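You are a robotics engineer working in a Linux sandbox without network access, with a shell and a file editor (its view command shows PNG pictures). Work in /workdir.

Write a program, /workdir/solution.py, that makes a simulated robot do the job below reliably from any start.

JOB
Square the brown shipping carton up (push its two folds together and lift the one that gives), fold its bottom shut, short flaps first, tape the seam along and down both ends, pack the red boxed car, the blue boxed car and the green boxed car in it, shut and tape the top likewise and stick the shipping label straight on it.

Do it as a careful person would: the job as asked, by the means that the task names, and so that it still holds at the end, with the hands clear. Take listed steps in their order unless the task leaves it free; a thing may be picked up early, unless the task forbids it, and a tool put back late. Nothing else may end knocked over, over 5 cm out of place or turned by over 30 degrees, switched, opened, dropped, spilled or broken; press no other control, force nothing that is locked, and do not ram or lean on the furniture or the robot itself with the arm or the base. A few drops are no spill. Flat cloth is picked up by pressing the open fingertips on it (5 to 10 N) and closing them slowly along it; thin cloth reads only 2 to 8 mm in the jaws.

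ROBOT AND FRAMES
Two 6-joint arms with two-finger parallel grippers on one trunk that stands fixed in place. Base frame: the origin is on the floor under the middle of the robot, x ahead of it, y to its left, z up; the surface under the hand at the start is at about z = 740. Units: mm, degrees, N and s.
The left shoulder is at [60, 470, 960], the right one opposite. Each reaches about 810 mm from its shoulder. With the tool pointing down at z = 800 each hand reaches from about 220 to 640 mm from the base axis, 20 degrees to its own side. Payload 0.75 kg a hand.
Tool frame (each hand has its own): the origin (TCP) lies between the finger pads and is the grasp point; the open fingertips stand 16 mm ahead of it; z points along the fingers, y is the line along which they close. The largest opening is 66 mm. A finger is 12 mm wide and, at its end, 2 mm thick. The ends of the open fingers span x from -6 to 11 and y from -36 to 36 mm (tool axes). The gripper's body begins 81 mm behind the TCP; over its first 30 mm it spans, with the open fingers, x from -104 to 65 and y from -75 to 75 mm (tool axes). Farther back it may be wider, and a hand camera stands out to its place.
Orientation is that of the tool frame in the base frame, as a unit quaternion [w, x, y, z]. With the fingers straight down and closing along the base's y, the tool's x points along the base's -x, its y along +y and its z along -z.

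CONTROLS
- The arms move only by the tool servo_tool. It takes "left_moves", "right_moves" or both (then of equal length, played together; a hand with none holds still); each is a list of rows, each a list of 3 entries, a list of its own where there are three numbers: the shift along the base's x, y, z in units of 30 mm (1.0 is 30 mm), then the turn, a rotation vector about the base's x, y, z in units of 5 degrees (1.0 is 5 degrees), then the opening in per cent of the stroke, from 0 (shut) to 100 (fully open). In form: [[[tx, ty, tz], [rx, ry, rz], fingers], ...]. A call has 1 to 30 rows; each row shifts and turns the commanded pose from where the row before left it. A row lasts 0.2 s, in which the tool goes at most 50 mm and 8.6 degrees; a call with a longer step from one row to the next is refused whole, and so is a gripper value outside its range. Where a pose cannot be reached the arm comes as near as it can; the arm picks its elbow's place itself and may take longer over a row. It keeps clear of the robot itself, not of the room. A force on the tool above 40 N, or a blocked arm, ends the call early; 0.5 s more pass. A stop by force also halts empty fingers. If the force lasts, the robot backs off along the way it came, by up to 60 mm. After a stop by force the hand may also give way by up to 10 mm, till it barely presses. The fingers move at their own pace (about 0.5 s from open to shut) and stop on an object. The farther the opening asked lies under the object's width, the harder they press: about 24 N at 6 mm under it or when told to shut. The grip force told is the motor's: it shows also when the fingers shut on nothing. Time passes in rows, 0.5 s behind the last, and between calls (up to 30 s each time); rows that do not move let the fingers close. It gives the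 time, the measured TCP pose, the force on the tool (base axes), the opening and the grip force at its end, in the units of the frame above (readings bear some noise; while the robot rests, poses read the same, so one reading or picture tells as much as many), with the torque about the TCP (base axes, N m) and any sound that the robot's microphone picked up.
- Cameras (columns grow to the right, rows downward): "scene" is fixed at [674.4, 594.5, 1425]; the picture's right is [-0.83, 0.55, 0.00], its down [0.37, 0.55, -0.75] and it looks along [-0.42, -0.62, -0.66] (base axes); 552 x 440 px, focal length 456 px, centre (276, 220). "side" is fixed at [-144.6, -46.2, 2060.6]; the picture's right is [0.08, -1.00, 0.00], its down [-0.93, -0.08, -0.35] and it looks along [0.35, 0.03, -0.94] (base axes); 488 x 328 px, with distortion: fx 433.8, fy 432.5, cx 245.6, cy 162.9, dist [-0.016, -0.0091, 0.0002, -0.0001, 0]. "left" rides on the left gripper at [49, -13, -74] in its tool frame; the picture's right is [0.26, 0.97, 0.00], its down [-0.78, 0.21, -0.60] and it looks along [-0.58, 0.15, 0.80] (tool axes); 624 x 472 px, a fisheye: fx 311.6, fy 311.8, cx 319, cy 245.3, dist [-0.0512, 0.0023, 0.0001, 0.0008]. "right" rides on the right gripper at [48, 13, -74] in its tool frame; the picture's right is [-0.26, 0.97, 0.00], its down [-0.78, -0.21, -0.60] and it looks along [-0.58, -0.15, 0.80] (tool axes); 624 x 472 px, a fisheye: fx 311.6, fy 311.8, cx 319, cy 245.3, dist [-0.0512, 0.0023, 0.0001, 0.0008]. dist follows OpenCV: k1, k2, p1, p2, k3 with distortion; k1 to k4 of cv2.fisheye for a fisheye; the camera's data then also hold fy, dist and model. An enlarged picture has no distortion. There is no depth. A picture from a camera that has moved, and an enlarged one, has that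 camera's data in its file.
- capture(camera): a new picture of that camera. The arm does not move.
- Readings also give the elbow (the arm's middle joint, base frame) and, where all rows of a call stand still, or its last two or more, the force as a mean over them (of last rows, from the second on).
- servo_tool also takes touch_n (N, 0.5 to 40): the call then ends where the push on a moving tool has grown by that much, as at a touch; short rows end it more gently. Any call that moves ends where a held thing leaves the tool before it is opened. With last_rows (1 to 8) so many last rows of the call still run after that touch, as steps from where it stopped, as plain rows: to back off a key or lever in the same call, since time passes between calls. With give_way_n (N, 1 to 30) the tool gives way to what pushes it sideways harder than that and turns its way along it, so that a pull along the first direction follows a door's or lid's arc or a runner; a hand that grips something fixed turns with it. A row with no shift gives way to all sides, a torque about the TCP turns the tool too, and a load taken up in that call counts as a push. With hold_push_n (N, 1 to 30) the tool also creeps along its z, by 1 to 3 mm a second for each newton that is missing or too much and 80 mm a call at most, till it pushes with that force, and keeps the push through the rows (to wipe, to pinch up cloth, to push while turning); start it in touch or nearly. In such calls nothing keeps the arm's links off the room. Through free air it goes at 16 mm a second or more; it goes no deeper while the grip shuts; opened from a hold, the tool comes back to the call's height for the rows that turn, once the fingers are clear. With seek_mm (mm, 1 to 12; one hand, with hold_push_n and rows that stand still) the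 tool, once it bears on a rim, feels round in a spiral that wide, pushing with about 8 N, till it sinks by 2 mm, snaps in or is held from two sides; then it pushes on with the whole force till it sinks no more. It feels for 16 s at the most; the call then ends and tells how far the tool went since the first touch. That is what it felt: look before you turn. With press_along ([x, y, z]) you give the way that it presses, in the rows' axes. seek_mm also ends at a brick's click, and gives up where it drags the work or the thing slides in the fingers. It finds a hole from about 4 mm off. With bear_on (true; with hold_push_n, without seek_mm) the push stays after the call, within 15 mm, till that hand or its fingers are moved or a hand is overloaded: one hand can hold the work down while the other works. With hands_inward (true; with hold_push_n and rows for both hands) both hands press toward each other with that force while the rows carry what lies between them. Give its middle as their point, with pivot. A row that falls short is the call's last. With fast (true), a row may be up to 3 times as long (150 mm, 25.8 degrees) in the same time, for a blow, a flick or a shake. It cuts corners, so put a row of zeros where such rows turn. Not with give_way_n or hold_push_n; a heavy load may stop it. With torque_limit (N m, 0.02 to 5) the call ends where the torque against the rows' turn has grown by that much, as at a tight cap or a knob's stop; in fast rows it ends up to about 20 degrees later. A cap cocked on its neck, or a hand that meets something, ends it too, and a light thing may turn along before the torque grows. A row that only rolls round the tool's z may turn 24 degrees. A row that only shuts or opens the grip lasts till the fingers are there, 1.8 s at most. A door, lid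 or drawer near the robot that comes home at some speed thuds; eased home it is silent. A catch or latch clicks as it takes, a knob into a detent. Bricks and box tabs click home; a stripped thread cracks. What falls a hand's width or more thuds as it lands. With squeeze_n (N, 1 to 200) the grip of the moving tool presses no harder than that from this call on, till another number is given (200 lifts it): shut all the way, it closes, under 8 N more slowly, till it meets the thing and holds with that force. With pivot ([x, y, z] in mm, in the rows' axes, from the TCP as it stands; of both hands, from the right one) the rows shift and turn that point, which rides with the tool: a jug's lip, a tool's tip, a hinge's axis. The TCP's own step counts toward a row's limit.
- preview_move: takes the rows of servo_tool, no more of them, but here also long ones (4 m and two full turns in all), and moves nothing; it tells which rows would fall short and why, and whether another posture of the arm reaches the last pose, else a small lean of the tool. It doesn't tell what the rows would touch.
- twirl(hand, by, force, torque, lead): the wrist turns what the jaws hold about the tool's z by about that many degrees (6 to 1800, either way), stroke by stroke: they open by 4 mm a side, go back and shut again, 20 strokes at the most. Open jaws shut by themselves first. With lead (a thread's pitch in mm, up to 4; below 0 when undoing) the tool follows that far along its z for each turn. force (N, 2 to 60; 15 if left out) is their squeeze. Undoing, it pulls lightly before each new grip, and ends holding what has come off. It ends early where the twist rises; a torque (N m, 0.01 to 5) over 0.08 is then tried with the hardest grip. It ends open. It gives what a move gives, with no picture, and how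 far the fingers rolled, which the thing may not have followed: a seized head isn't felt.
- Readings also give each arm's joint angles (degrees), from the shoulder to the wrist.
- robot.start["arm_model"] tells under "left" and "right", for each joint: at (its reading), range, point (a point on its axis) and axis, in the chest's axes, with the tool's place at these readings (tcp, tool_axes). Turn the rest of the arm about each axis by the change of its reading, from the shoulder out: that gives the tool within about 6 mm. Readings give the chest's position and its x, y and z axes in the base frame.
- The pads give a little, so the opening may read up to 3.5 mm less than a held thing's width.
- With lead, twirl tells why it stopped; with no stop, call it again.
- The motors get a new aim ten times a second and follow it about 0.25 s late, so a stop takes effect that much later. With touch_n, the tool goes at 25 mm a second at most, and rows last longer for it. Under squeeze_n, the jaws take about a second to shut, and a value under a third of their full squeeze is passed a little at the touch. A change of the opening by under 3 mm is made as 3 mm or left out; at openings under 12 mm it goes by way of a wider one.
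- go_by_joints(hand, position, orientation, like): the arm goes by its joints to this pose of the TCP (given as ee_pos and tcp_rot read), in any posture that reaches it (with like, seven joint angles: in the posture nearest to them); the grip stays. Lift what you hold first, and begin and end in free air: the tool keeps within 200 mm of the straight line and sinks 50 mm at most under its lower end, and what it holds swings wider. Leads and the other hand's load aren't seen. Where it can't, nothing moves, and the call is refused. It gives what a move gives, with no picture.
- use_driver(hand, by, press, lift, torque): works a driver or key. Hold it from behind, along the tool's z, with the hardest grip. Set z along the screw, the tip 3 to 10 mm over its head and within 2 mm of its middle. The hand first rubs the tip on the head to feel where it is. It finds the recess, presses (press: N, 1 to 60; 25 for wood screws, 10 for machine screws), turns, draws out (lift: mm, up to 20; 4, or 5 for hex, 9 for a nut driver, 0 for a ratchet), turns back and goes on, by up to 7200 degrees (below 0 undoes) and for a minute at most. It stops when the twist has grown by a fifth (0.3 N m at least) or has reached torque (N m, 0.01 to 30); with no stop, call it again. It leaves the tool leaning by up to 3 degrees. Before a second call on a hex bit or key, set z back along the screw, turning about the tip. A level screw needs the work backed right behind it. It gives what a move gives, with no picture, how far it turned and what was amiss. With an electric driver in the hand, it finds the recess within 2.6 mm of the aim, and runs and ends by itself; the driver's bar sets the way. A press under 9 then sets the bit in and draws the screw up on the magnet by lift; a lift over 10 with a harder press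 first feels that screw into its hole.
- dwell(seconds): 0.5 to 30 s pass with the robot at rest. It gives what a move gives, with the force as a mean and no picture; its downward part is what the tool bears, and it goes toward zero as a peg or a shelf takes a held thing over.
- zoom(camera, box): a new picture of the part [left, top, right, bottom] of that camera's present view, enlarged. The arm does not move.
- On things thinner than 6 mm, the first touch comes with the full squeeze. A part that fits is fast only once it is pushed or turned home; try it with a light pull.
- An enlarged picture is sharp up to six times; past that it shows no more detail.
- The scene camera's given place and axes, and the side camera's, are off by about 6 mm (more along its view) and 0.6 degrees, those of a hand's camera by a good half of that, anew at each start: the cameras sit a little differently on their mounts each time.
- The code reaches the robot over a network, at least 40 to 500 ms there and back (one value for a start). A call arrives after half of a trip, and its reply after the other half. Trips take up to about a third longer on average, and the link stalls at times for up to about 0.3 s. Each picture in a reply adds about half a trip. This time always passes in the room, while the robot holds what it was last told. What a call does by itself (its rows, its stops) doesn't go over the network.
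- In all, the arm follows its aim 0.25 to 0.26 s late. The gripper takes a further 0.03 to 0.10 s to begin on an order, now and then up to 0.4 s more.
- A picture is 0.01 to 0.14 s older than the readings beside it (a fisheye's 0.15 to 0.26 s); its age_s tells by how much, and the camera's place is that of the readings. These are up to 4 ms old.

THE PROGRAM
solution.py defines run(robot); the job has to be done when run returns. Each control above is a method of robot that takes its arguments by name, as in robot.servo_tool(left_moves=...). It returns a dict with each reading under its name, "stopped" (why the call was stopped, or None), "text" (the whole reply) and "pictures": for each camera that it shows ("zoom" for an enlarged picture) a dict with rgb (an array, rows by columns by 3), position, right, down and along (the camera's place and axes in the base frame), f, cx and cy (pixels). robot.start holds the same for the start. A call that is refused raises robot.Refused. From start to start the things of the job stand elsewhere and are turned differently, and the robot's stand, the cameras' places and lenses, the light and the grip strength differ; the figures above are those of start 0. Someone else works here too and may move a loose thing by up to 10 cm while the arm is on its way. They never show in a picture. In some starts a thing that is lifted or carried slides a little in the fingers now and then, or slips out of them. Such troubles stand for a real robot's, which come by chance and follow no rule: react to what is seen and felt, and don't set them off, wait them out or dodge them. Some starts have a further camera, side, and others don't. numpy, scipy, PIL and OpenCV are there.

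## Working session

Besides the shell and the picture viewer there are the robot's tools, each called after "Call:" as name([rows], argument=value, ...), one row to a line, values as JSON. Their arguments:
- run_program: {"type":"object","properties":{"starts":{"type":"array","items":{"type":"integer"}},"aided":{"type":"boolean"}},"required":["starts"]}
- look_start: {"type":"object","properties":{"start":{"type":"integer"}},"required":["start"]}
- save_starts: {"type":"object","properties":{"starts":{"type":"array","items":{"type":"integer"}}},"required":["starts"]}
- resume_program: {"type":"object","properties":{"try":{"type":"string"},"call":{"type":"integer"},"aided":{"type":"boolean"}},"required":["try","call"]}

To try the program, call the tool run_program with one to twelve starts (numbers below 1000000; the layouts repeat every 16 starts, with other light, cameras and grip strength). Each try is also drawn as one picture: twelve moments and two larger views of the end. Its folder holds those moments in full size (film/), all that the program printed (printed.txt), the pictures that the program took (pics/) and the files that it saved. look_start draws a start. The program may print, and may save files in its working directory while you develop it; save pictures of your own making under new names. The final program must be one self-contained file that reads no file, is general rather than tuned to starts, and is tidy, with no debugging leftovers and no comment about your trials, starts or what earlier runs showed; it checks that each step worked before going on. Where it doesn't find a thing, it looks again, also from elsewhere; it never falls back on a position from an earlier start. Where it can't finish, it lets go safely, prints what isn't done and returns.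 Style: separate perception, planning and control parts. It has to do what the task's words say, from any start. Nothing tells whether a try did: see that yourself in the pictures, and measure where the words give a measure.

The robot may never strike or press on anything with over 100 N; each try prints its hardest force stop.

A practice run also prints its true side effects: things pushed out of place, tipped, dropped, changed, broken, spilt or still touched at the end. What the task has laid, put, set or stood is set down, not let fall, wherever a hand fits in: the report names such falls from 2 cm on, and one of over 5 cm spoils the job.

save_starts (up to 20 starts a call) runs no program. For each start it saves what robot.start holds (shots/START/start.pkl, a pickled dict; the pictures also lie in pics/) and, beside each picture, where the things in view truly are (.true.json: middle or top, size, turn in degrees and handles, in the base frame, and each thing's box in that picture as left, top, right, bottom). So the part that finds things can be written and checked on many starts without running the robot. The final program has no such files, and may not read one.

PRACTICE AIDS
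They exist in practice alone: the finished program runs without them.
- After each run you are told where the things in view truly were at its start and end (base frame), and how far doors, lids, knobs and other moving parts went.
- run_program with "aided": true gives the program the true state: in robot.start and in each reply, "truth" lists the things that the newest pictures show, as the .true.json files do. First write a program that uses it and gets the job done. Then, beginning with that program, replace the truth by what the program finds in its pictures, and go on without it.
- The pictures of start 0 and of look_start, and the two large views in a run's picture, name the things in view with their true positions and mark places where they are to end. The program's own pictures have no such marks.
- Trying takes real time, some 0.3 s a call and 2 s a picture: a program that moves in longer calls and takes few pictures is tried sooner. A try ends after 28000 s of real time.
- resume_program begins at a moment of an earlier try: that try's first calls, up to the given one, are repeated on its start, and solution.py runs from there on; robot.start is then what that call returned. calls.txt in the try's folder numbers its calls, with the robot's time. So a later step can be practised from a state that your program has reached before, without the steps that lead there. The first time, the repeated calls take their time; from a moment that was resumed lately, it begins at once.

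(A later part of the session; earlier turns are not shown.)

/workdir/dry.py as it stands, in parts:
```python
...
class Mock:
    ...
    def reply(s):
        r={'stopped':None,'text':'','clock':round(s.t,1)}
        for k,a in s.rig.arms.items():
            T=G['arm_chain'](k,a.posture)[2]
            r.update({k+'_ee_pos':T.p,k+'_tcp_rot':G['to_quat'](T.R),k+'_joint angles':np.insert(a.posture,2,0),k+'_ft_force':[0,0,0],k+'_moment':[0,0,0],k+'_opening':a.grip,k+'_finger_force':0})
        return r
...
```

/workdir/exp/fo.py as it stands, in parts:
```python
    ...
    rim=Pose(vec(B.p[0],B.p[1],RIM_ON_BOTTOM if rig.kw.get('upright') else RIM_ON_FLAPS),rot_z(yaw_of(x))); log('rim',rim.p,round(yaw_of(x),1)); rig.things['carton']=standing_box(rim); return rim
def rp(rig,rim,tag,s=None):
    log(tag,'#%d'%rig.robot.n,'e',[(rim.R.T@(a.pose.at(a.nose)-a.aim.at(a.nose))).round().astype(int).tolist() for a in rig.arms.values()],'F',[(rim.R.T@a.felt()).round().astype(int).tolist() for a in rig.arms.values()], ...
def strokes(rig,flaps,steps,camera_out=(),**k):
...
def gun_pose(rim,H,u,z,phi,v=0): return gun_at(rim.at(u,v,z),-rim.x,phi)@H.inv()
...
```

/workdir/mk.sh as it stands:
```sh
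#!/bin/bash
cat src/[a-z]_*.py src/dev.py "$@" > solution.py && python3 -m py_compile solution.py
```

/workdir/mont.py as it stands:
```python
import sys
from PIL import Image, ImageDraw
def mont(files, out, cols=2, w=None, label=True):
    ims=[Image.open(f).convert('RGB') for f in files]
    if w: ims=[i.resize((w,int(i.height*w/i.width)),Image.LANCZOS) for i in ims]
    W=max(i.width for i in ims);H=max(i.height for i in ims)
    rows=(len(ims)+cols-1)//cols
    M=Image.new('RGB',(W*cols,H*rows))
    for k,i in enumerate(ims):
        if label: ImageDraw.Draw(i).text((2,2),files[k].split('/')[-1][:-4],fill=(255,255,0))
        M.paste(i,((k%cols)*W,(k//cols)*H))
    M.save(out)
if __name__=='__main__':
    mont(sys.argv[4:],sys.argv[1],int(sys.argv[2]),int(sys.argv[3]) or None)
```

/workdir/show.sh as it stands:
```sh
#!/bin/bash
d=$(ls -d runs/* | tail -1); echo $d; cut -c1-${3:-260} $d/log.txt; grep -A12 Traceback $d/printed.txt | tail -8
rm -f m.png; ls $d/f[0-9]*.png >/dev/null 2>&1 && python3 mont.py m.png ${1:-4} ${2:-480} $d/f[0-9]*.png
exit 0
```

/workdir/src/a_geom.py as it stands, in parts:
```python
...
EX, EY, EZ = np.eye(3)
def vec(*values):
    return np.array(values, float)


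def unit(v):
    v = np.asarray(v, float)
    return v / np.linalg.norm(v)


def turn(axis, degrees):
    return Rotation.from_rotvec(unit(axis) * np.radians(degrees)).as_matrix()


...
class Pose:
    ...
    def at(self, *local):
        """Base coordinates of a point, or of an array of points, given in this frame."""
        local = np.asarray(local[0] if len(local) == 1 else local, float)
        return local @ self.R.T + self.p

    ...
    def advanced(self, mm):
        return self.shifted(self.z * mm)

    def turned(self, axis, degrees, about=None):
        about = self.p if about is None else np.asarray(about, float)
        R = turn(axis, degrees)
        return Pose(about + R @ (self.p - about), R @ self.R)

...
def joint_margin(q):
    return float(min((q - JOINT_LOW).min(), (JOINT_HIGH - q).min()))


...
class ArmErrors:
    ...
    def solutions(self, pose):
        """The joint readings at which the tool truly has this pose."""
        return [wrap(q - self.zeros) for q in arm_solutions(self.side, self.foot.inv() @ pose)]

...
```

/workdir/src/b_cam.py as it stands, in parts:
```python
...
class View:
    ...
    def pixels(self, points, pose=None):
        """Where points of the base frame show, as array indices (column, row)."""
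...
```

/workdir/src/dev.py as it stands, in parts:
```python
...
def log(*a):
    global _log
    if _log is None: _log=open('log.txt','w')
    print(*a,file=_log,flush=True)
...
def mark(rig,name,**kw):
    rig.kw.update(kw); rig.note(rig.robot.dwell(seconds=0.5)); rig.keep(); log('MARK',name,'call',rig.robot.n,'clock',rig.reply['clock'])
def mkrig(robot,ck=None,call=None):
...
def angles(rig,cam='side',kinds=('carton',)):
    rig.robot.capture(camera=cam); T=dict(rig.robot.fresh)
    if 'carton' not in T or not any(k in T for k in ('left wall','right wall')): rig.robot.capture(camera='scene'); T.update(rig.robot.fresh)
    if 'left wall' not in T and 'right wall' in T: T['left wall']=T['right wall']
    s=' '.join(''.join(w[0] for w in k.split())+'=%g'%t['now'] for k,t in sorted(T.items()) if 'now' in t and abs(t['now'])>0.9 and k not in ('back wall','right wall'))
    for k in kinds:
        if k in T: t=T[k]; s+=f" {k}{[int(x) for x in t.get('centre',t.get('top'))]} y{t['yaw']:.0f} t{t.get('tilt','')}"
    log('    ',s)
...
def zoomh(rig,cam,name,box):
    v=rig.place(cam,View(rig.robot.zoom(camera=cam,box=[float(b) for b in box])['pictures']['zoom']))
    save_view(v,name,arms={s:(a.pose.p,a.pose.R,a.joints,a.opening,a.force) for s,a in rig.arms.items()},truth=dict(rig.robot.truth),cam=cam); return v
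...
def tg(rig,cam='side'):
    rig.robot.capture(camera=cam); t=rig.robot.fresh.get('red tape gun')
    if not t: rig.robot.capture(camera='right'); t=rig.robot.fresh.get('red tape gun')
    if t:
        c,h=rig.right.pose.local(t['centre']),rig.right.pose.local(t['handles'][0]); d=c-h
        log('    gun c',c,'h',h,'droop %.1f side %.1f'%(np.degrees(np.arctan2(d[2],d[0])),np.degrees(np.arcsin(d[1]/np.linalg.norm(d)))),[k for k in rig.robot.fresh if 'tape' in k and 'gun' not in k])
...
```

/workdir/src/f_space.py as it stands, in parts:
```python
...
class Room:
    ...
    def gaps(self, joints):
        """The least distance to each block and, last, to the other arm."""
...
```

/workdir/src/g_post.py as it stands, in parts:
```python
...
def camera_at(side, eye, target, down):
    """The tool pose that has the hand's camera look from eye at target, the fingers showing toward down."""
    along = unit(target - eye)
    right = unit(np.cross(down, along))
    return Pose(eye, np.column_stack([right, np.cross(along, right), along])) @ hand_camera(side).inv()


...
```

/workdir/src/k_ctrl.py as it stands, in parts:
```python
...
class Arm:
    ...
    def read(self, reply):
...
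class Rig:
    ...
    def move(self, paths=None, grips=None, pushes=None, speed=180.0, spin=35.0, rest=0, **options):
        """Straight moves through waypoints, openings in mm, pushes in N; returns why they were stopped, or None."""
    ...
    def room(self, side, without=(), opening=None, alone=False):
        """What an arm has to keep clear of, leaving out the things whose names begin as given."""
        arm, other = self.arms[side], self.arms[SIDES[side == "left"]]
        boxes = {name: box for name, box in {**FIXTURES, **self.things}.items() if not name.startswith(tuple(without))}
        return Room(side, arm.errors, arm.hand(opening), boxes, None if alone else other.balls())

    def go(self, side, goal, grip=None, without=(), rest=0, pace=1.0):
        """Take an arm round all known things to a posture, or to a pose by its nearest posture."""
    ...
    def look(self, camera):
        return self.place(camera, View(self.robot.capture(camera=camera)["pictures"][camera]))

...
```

View /workdir/m.png

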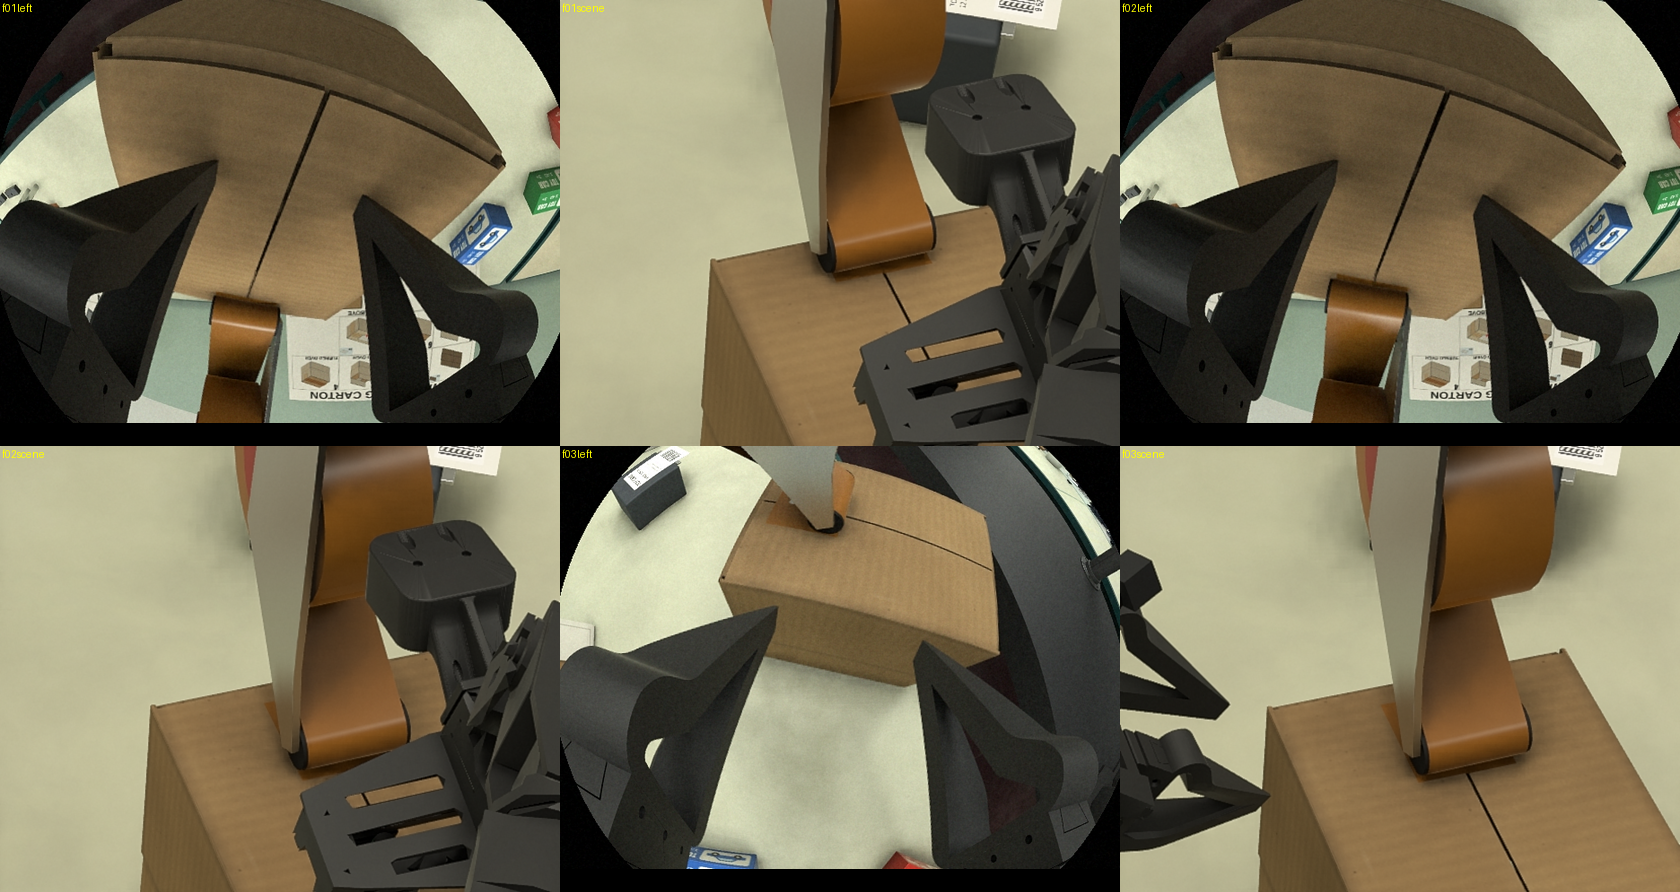

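```bash
cd /workdir; cat >> exp/fo.py <<'E'
def peek(rig,side,eye,at,name,h=110,without=()):
    best=None; a=rig.arms[side]; room=rig.room(side,without)
    for roll in range(0,360,15):
        p=camera_at(side,eye,at,turn(at-eye,roll)@np.cross(at-eye,vec(.3,.2,1)))
        for q in a.errors.solutions(p):
            if joint_margin(q)>5 and abs(q[4])>15 and q[2]>24 and room.gaps(q).min()>15:
                c=np.abs(q-a.posture).sum()
                if best is None or c<best[0]: best=(c,q)
    if best is None: log('plan: no view',name); return
    rig.go(side,best[1],rest=2,without=without)
    if 'dry' in sys.argv[0]: return
    c=rig.fixed['scene'].c*0+vec(319,245); zoomh(rig,side,name,(c[0]-h,c[1]-h,c[0]+h,c[1]+h))
E
cat > exp/e41.py <<'E'
def run(robot):
    rig=mkrig(robot,'057_start1',269); rim=rig.kw['rim']; H=rig.kw['H']
    peek(rig,'left',rim.at(170,150,40),rim.at(104,0,-15),'f01',100)
    peek(rig,'left',rim.at(100,130,70),rim.at(80,0,0),'f02',100)
E
./mk.sh exp/sq.py exp/fo.py exp/e41.py; python3 dry.py
```

```text
plan: no view f01
plan: no view f02
dry ok 0 s
```

```bash
cd /workdir; cat >> exp/fo.py <<'E'
def spy(rig,side,at,normal,name,radius=60,without=()):
    best=None; a=rig.arms[side]; room=rig.room(side,without); rng=np.random.default_rng(0)
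    for k in range(2500):
        d=unit(rng.normal(size=3)); c=d@unit(normal)
        if c<.15: continue
        dist=rng.uniform(120,330); eye=at+d*dist; p=camera_at(side,eye,at,rng.normal(size=3)); p=p.turned(p.y,-15,about=eye); sc=c**.7/dist**.7
        if best and sc<best[0]: continue
        for q in a.errors.solutions(p):
            if joint_margin(q)>5 and abs(q[4])>15 and q[2]>24 and room.gaps(q).min()>18 and q[4]*a.posture[4]>0: best=(sc,q,dist,c)
    if best is None: log('plan: no view',name); return
    log('plan',name,best[2:]); rig.go(side,best[1],rest=2,without=without)
    if 'dry' in sys.argv[0]: return
    v=rig.look(side); c=v.pixels(at); h=311*radius/best[2]; zoomh(rig,side,name,(c[0]-h,c[1]-h,c[0]+h,c[1]+h))
E
cat > exp/e41.py <<'E'
def run(robot):
    rig=mkrig(robot,'057_start1',269); rim=rig.kw['rim']; H=rig.kw['H']
    spy(rig,'left',rim.at(104,0,-15),rim.x+.3*rim.y,'f01')
    spy(rig,'left',rim.at(85,0,0),EZ+rim.y+rim.x,'f02')
E
./mk.sh exp/sq.py exp/fo.py exp/e41.py; python3 dry.py
```

```text
plan f01 (284.5552758987154, np.float64(0.3470397935776639))
plan f02 (226.51746219861798, np.float64(0.7926822190514214))
dry ok 7 s
```

Call:
resume_program(try="057_start1", call=269, aided=true)

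```text
start 1: the program ran to its end; ended at 397 s after 6 calls; force stops 0; side effects: ship gun is still touched; picture: runs/058_start1/film.png
truly, at the start (base frame, mm): brown shipping carton middle [495.0, 66.0, 742.0], turned -103.0 degrees; red boxed car middle [405.0, 366.0, 761.0], turned -53.0 degrees; brown shipping carton inside top [449.0, 76.0, 816.0], turned -103.0 degrees; blue boxed car middle [659.0, 246.0, 761.0], turned -18.0 degrees; green boxed car middle [543.0, 375.0, 761.0], turned -80.0 degrees; shipping label middle [643.0, -376.0, 815.0], turned -59.0 degrees; brown shipping carton left bottom flap middle [417.0, 112.0, 748.0], turned to 0.0 degrees (shut 90.0, open 0.0); brown shipping carton back bottom flap middle [375.0, -56.0, 751.0], turned to 0.0 degrees (shut 90.0, open 0.0); brown shipping carton front bottom flap middle [407.0, 86.0, 742.0], turned to 0.0 degrees (shut 90.0, open 0.0); brown shipping carton left wall middle [501.0, 93.0, 748.0], turned to 2.0 degrees (shut 90.0, open 0.0); brown shipping carton back wall middle [463.0, -75.0, 751.0], turned to 178.0 degrees (shut 90.0, open 0.0); brown shipping carton left top flap middle [585.0, 74.0, 748.0], turned to 0.0 degrees (shut 90.0, open 0.0); brown shipping carton front top flap middle [583.0, 46.0, 742.0], turned to 0.0 degrees (shut 90.0, open 0.0); brown shipping carton back top flap middle [551.0, -95.0, 751.0], turned to 0.0 degrees (shut 90.0, open 0.0)
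truly, at the end (base frame, mm): brown shipping carton middle [357.0, -88.0, 866.0], turned -28.0 degrees; red boxed car middle [405.0, 366.0, 761.0], turned -53.0 degrees; brown shipping carton inside top [392.0, -22.0, 914.0], turned -28.0 degrees; blue boxed car middle [659.0, 246.0, 761.0], turned -18.0 degrees; green boxed car middle [543.0, 375.0, 761.0], turned -80.0 degrees; shipping label middle [643.0, -376.0, 815.0], turned -59.0 degrees; red tape gun middle [468.0, -65.0, 1077.0], turned -33.0 degrees; brown shipping carton back bottom flap middle [411.0, 10.0, 919.0], turned to 90.3 degrees (shut 90.0, open 0.0); brown shipping carton right bottom flap middle [450.0, -53.0, 916.0], turned to 90.0 degrees (shut 90.0, open 0.0); brown shipping carton back wall middle [428.0, 43.0, 866.0], turned to 90.3 degrees (shut 90.0, open 0.0); brown shipping carton right wall middle [482.0, -71.0, 866.0], turned to 89.7 degrees (shut 90.0, open 0.0); brown shipping carton front bottom flap middle [375.0, -55.0, 919.0], turned to 90.3 degrees (shut 90.0, open 0.0); brown shipping carton left bottom flap middle [335.0, 8.0, 916.0], turned to 90.0 degrees (shut 90.0, open 0.0); brown shipping carton back top flap middle [428.0, 42.0, 776.0], turned to 1.3 degrees (shut 90.0, open 0.0); brown shipping carton left wall middle [303.0, 26.0, 866.0], turned to 89.7 degrees (shut 90.0, open 0.0); brown shipping carton right top flap middle [482.0, -71.0, 780.0], turned to 0.0 degrees (shut 90.0, open 0.0)
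truly, parts that move: brown shipping carton left bottom flap turns from 90 (shut) to 0 (open) degrees: 0 at the start, 0 to 90.1 on the way, 90 at the end; brown shipping carton back bottom flap turns from 90 (shut) to 0 (open) degrees: 0 at the start, 0 to 90.4 on the way, 90.3 at the end; brown shipping carton front bottom flap turns from 90 (shut) to 0 (open) degrees: 0 at the start, 0 to 90.3 on the way, 90.3 at the end; brown shipping carton left wall turns from 90 (shut) to 0 (open) degrees: 2 at the start, 2 to 89.7 on the way, 89.7 at the end; brown shipping carton back wall turns from 90 (shut) to 0 (open) degrees: 178 at the start, 90.3 to 178 on the way, 90.3 at the end; brown shipping carton left top flap turns from 90 (shut) to 0 (open) degrees: 0 at the start, 0 to 0 on the way, 0 at the end; brown shipping carton front top flap turns from 90 (shut) to 0 (open) degrees: 0 at the start, 0 to 2.3 on the way, 0.2 at the end; brown shipping carton back top flap turns from 90 (shut) to 0 (open) degrees: 0 at the start, 0 to 1.4 on the way, 1.3 at the end
```

```bash
cd /workdir; ./show.sh 2 624
```

```text
runs/058_start1
plan f01 (284.5552758987154, np.float64(0.3470397935776639))
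plan f02 (226.51746219861798, np.float64(0.7926822190514214))
```

View /workdir/m.png

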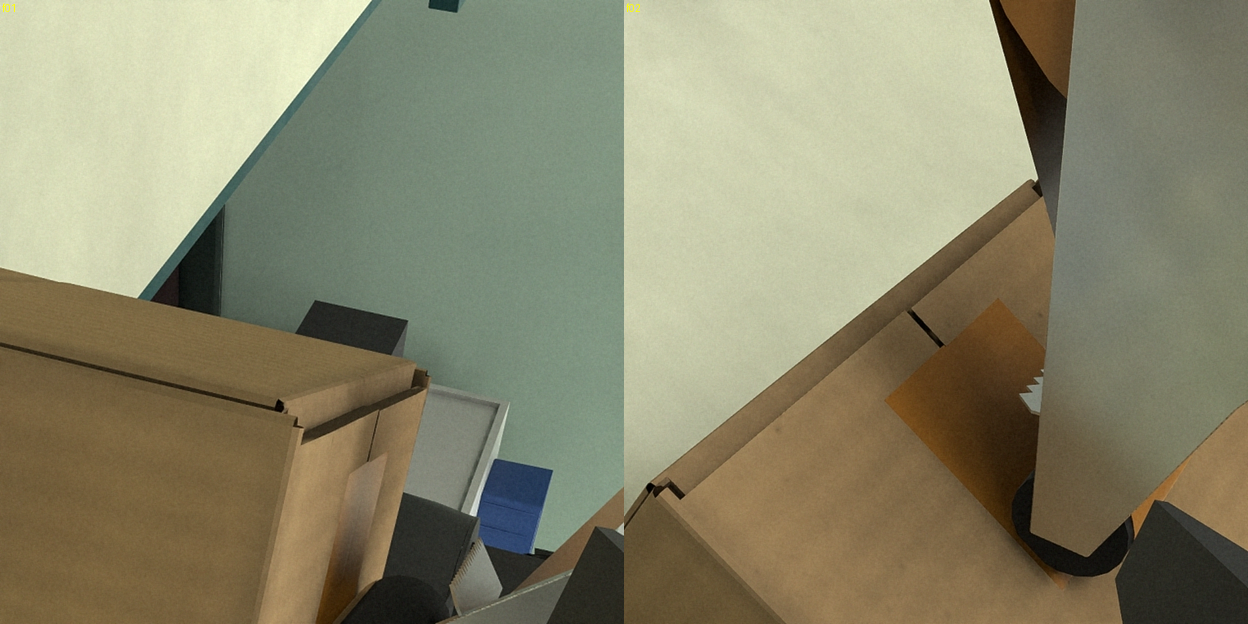

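```bash
cd /workdir; ls runs/057_start1; tail -12 runs/057_start1/calls.txt | cut -c1-250; cat runs/057_start1/printed.txt | head
```

```text
calls.txt
f01left.pkl
f01left.png
f01scene.pkl
f01scene.png
f02left.pkl
f02left.png
f02scene.pkl
f02scene.png
f03left.pkl
f03left.png
f03scene.pkl
f03scene.png
film
film.png
log.txt
pics
printed.txt
solution.py
states.pkl
258 376.2 s capture
259 376.4 s capture
260 376.6 s capture
261 376.8 s capture
262 377.2 s zoom
263 378.7 s dwell
264 380.0 s servo_tool
265 380.1 s capture
266 385.4 s servo_tool
267 385.5 s capture
268 386.0 s zoom
269 387.4 s dwell
```

```bash
cd /workdir; python3 - <<'E'
s=open('exp/fo.py').read()
s=s.replace("int(rig.room('left',('carton',)).gaps(rig.left.posture)[-1]),s or ''); angles(rig)","int(rig.room('left',('carton',)).gaps(rig.left.posture)[-1]),s or '',sounds(rig)); ang and angles(rig)").replace("def rp(rig,rim,tag,s=None):","def sounds(rig): return [l for l in rig.reply['text'].split('\\n') if l and not l.startswith(('left_','right_','clock','chest','left joints allow','right joints allow','stopped'))] or ''\ndef rp(rig,rim,tag,s=None,ang=True):")
open('exp/fo.py','w').write(s)
E
cat > exp/e42.py <<'E'
def run(robot):
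    rig=mkrig(robot,'056_start1',234); rim=rig.kw['rim']; H=rig.kw['H']; X=rim.x
    T=lambda u,z,phi: gun_pose(rim,H,u,z,phi)
    def mv(tag,path,push,left=None,speed=20,**k):
        s=rig.move({'right':path},pushes={'right':push,**({} if left is None else {'left':left})},speed=speed,spin=15,rest=1,**k); rp(rig,rim,tag,s,False); return s
    mv('touch',T(116.3,-55,92),0*X)
    for z,phi,f in ((-55,92,8),(-45,92,8),(-45,92,13),(-35,92,13),(-35,104,8),(-25,104,8),(-25,104,13),(-12,104,13),(-3,104,8)):
        mv(f'z{z} phi{phi} f{f}',T(116.3,z,phi),-f*X,-22*EZ+.4*f*X)
    tg(rig); angles(rig)
    mv('edge',[T(116,4,100),T(113,10,98)],-3*X,-19*EZ)
    mv('edge2',[T(108,14,96),T(100,15,94)],-.5*X)
    mv('on',[T(97,14.4,92)],-8*EZ)
    mv('top',T(55,14.4,85),-10*EZ); angles(rig)
    a=rig.left; s=rig.move({'left':a.aim.advanced(-50)},pushes={'left':0*EZ},rest=1); mark(rig,'top')
    spy(rig,'left',rim.at(104,0,-15),rim.x+.3*rim.y,'f01')
    spy(rig,'left',rim.at(85,0,0),EZ+rim.y+rim.x,'f02')
E
./mk.sh exp/sq.py exp/fo.py exp/e42.py; python3 dry.py
```

```text
plan f01 (284.5552758987154, np.float64(0.3470397935776639))
plan f02 (226.51746219861798, np.float64(0.7926822190514214))
dry ok 43 s
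```

Call:
resume_program(try="056_start1", call=234, aided=true)

```text
start 1: the program ran to its end; ended at 404 s after 26 calls; force stops 0; side effects: ship gun is still touched; picture: runs/059_start1/film.png
truly, at the start (base frame, mm): brown shipping carton middle [495.0, 66.0, 742.0], turned -103.0 degrees; red boxed car middle [405.0, 366.0, 761.0], turned -53.0 degrees; brown shipping carton inside top [449.0, 76.0, 816.0], turned -103.0 degrees; blue boxed car middle [659.0, 246.0, 761.0], turned -18.0 degrees; green boxed car middle [543.0, 375.0, 761.0], turned -80.0 degrees; shipping label middle [643.0, -376.0, 815.0], turned -59.0 degrees; brown shipping carton left bottom flap middle [417.0, 112.0, 748.0], turned to 0.0 degrees (shut 90.0, open 0.0); brown shipping carton back bottom flap middle [375.0, -56.0, 751.0], turned to 0.0 degrees (shut 90.0, open 0.0); brown shipping carton front bottom flap middle [407.0, 86.0, 742.0], turned to 0.0 degrees (shut 90.0, open 0.0); brown shipping carton left wall middle [501.0, 93.0, 748.0], turned to 2.0 degrees (shut 90.0, open 0.0); brown shipping carton back wall middle [463.0, -75.0, 751.0], turned to 178.0 degrees (shut 90.0, open 0.0); brown shipping carton left top flap middle [585.0, 74.0, 748.0], turned to 0.0 degrees (shut 90.0, open 0.0); brown shipping carton front top flap middle [583.0, 46.0, 742.0], turned to 0.0 degrees (shut 90.0, open 0.0); brown shipping carton back top flap middle [551.0, -95.0, 751.0], turned to 0.0 degrees (shut 90.0, open 0.0)
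truly, at the end (base frame, mm): brown shipping carton middle [577.0, -7.0, 866.0], turned 39.0 degrees; red boxed car middle [405.0, 366.0, 761.0], turned -53.0 degrees; brown shipping carton inside top [530.0, 50.0, 914.0], turned 39.0 degrees; blue boxed car middle [659.0, 246.0, 761.0], turned -18.0 degrees; green boxed car middle [543.0, 375.0, 761.0], turned -80.0 degrees; shipping label middle [643.0, -376.0, 815.0], turned -59.0 degrees; brown shipping carton back bottom flap middle [506.0, 89.0, 942.0], turned to 53.1 degrees (shut 90.0, open 0.0); brown shipping carton front bottom flap middle [561.0, 12.0, 947.0], turned to 42.3 degrees (shut 90.0, open 0.0); red tape gun middle [476.0, -72.0, 1048.0], turned -65.0 degrees; brown shipping carton left bottom flap middle [482.0, 10.0, 917.0], turned to 88.3 degrees (shut 90.0, open 0.0); brown shipping carton right bottom flap middle [582.0, 94.0, 917.0], turned to 88.6 degrees (shut 90.0, open 0.0); brown shipping carton back wall middle [487.0, 112.0, 866.0], turned to 92.3 degrees (shut 90.0, open 0.0); brown shipping carton left wall middle [453.0, -12.0, 866.0], turned to 87.7 degrees (shut 90.0, open 0.0); brown shipping carton left top flap middle [453.0, -12.0, 780.0], turned to -0.0 degrees (shut 90.0, open 0.0); brown shipping carton back top flap middle [488.0, 111.0, 776.0], turned to 0.4 degrees (shut 90.0, open 0.0); brown shipping carton front top flap middle [576.0, -6.0, 776.0], turned to 1.9 degrees (shut 90.0, open 0.0)
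truly, parts that move: brown shipping carton left bottom flap turns from 90 (shut) to 0 (open) degrees: 0 at the start, 0 to 90 on the way, 88.3 at the end; brown shipping carton back bottom flap turns from 90 (shut) to 0 (open) degrees: 0 at the start, 0 to 90.3 on the way, 53.1 at the end; brown shipping carton front bottom flap turns from 90 (shut) to 0 (open) degrees: 0 at the start, 0 to 90.3 on the way, 42.3 at the end; brown shipping carton left wall turns from 90 (shut) to 0 (open) degrees: 2 at the start, 2 to 89.9 on the way, 87.7 at the end; brown shipping carton back wall turns from 90 (shut) to 0 (open) degrees: 178 at the start, 90.1 to 178 on the way, 92.3 at the end; brown shipping carton left top flap turns from 90 (shut) to 0 (open) degrees: 0 at the start, 0 to 0 on the way, -0 at the end; brown shipping carton front top flap turns from 90 (shut) to 0 (open) degrees: 0 at the start, 0 to 2.3 on the way, 1.9 at the end; brown shipping carton back top flap turns from 90 (shut) to 0 (open) degrees: 0 at the start, 0 to 5 on the way, 0.4 at the end
```

```bash
cd /workdir; ./show.sh 2 624
```

```text
runs/059_start1
touch #235 e [[-3, -2, 1], [-1, 0, -2]] F [[-3, 2, -13], [-1, -2, 0]] gap 85  
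z-55 phi92 f8 #236 e [[-3, 0, 1], [-14, 1, -2]] F [[3, 1, -20], [-8, -5, 6]] gap 85  
z-45 phi92 f8 #237 e [[-3, 0, 1], [-14, 2, 0]] F [[6, -1, -22], [-9, -7, 9]] gap 89  ['heard: rip']
z-45 phi92 f13 #238 e [[-3, 0, 1], [-21, 6, 2]] F [[7, -1, -22], [-13, -6, 1]] gap 89  
z-35 phi92 f13 #239 e [[-3, 0, 1], [-22, 5, 2]] F [[7, -1, -22], [-14, -11, 11]] gap 94  
z-35 phi104 f8 #240 e [[-3, -1, 1], [-24, 6, 3]] F [[5, -1, -23], [-7, -7, 7]] gap 136  
z-25 phi104 f8 #241 e [[-3, -1, 1], [-24, 7, 1]] F [[5, -1, -23], [-7, -9, 7]] gap 140  
z-25 phi104 f13 #242 e [[-3, -1, 1], [-24, 6, 2]] F [[5, 1, -21], [-12, -7, 6]] gap 140  ['heard: rip']
z-12 phi104 f13 #243 e [[-3, -1, 1], [-25, 5, 1]] F [[5, 1, -21], [-14, -14, 11]] gap 142  
z-3 phi104 f8 #244 e [[-3, -1, 1], [-25, 8, 1]] F [[3, 1, -21], [-6, -6, 4]] gap 139  ['heard: rip']
    gun c [ 35.6 -28.2  32.7] h [-23.7   2.2 -35.2] droop 48.8 side -18.6 []
     bbf=90.3 fbf=90.3 ftf=1.6 lbf=90 lw=89.7 rbf=90 carton[357, -90, 866] y-28 t90
edge #247 e [[-3, 0, 1], [-10, 1, -4]] F [[2, -1, -17], [-2, -3, 4]] gap 121  
edge2 #248 e [[-3, 0, 1], [5, -1, -6]] F [[2, -1, -17], [-3, -5, 1]] gap 100  
on #249 e [[-3, 0, 1], [10, -10, -24]] F [[2, -1, -17], [-2, -1, 2]] gap 93  
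top #250 e [[-4, -1, 1], [40, -17, -28]] F [[5, -2, -19], [-11, -14, 11]] gap 39  
     bbf=90.3 fbf=90.3 ftf=1.2 lbf=90 lw=89.7 rbf=90 carton[357, -89, 867] y-28 t90
MARK top call 253 clock 391.0
plan f01 (284.5552758987154, np.float64(0.3470397935776639))
plan f02 (226.51746219861798, np.float64(0.7926822190514214))
```

View /workdir/m.png

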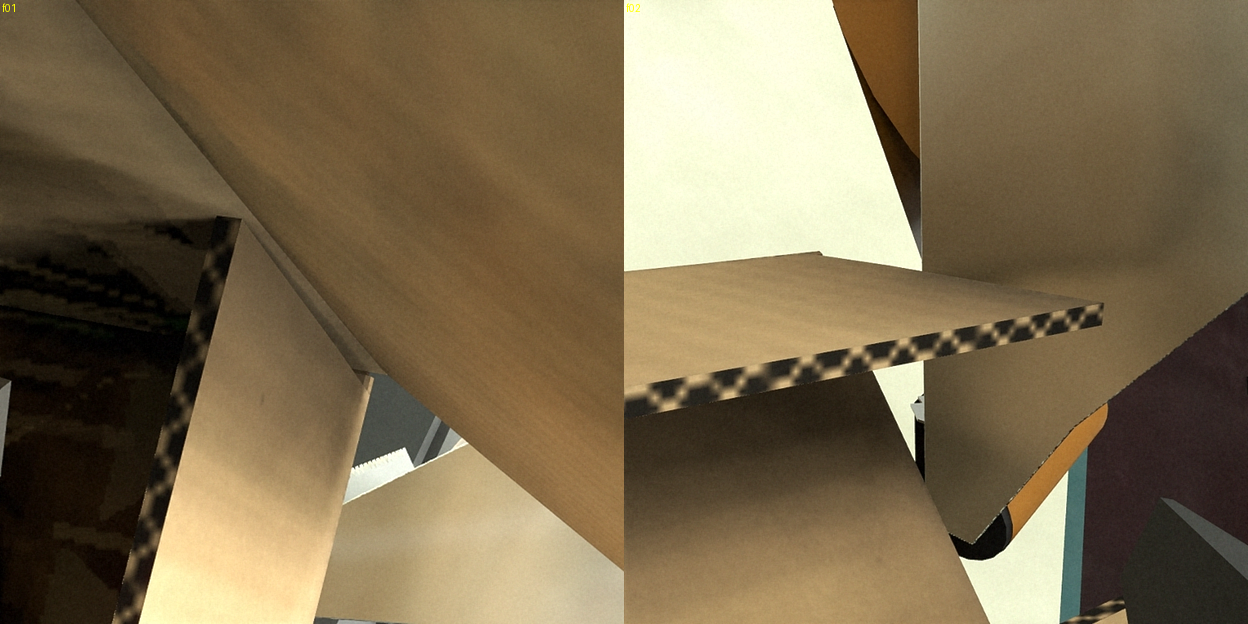

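```bash
cd /workdir && ls && wc -l src/*.py exp/*.py && cat mk.sh show.sh
```

```text
H.pkl
__pycache__
cal1.py
cal2.py
cal3.py
dry.py
exp
fr.py
fr2.py
fr3.py
lay.py
m.png
mk.sh
mont.py
pics
runs
shots
show.sh
solution.py
src
start0
t1.py
t2.py
tl.py
   235 src/a_geom.py
    65 src/b_cam.py
   194 src/c_perc.py
   145 src/dev.py
   137 src/f_space.py
    46 src/g_post.py
    40 src/h_fold.py
   251 src/k_ctrl.py
    37 src/p_job.py
    20 exp/e1.py
    26 exp/e10.py
    33 exp/e11.py
    32 exp/e12.py
    18 exp/e13.py
    16 exp/e14.py
    17 exp/e15.py
    16 exp/e16.py
    12 exp/e17.py
    17 exp/e18.py
    20 exp/e19.py
    26 exp/e2.py
    15 exp/e20.py
    19 exp/e21.py
    19 exp/e22.py
    24 exp/e23.py
    19 exp/e24.py
    20 exp/e25.py
    17 exp/e26.py
    14 exp/e27.py
    25 exp/e28.py
    18 exp/e29.py
    25 exp/e3.py
    15 exp/e30.py
    14 exp/e31.py
    25 exp/e32.py
    23 exp/e33.py
    12 exp/e34.py
    15 exp/e35.py
    35 exp/e36.py
     9 exp/e37.py
    14 exp/e38.py
    21 exp/e39.py
     5 exp/e4.py
    12 exp/e40.py
     4 exp/e41.py
    16 exp/e42.py
    18 exp/e5.py
    17 exp/e6.py
    20 exp/e7.py
    40 exp/e8.py
    36 exp/e9.py
    55 exp/fo.py
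    16 exp/p1.py
    20 exp/sq.py
  2060 total
#!/bin/bash
cat src/[a-z]_*.py src/dev.py "$@" > solution.py && python3 -m py_compile solution.py
#!/bin/bash
d=$(ls -d runs/* | tail -1); echo $d; cut -c1-${3:-260} $d/log.txt; grep -A12 Traceback $d/printed.txt | tail -8
rm -f m.png; ls $d/f[0-9]*.png >/dev/null 2>&1 && python3 mont.py m.png ${1:-4} ${2:-480} $d/f[0-9]*.png
exit 0
```

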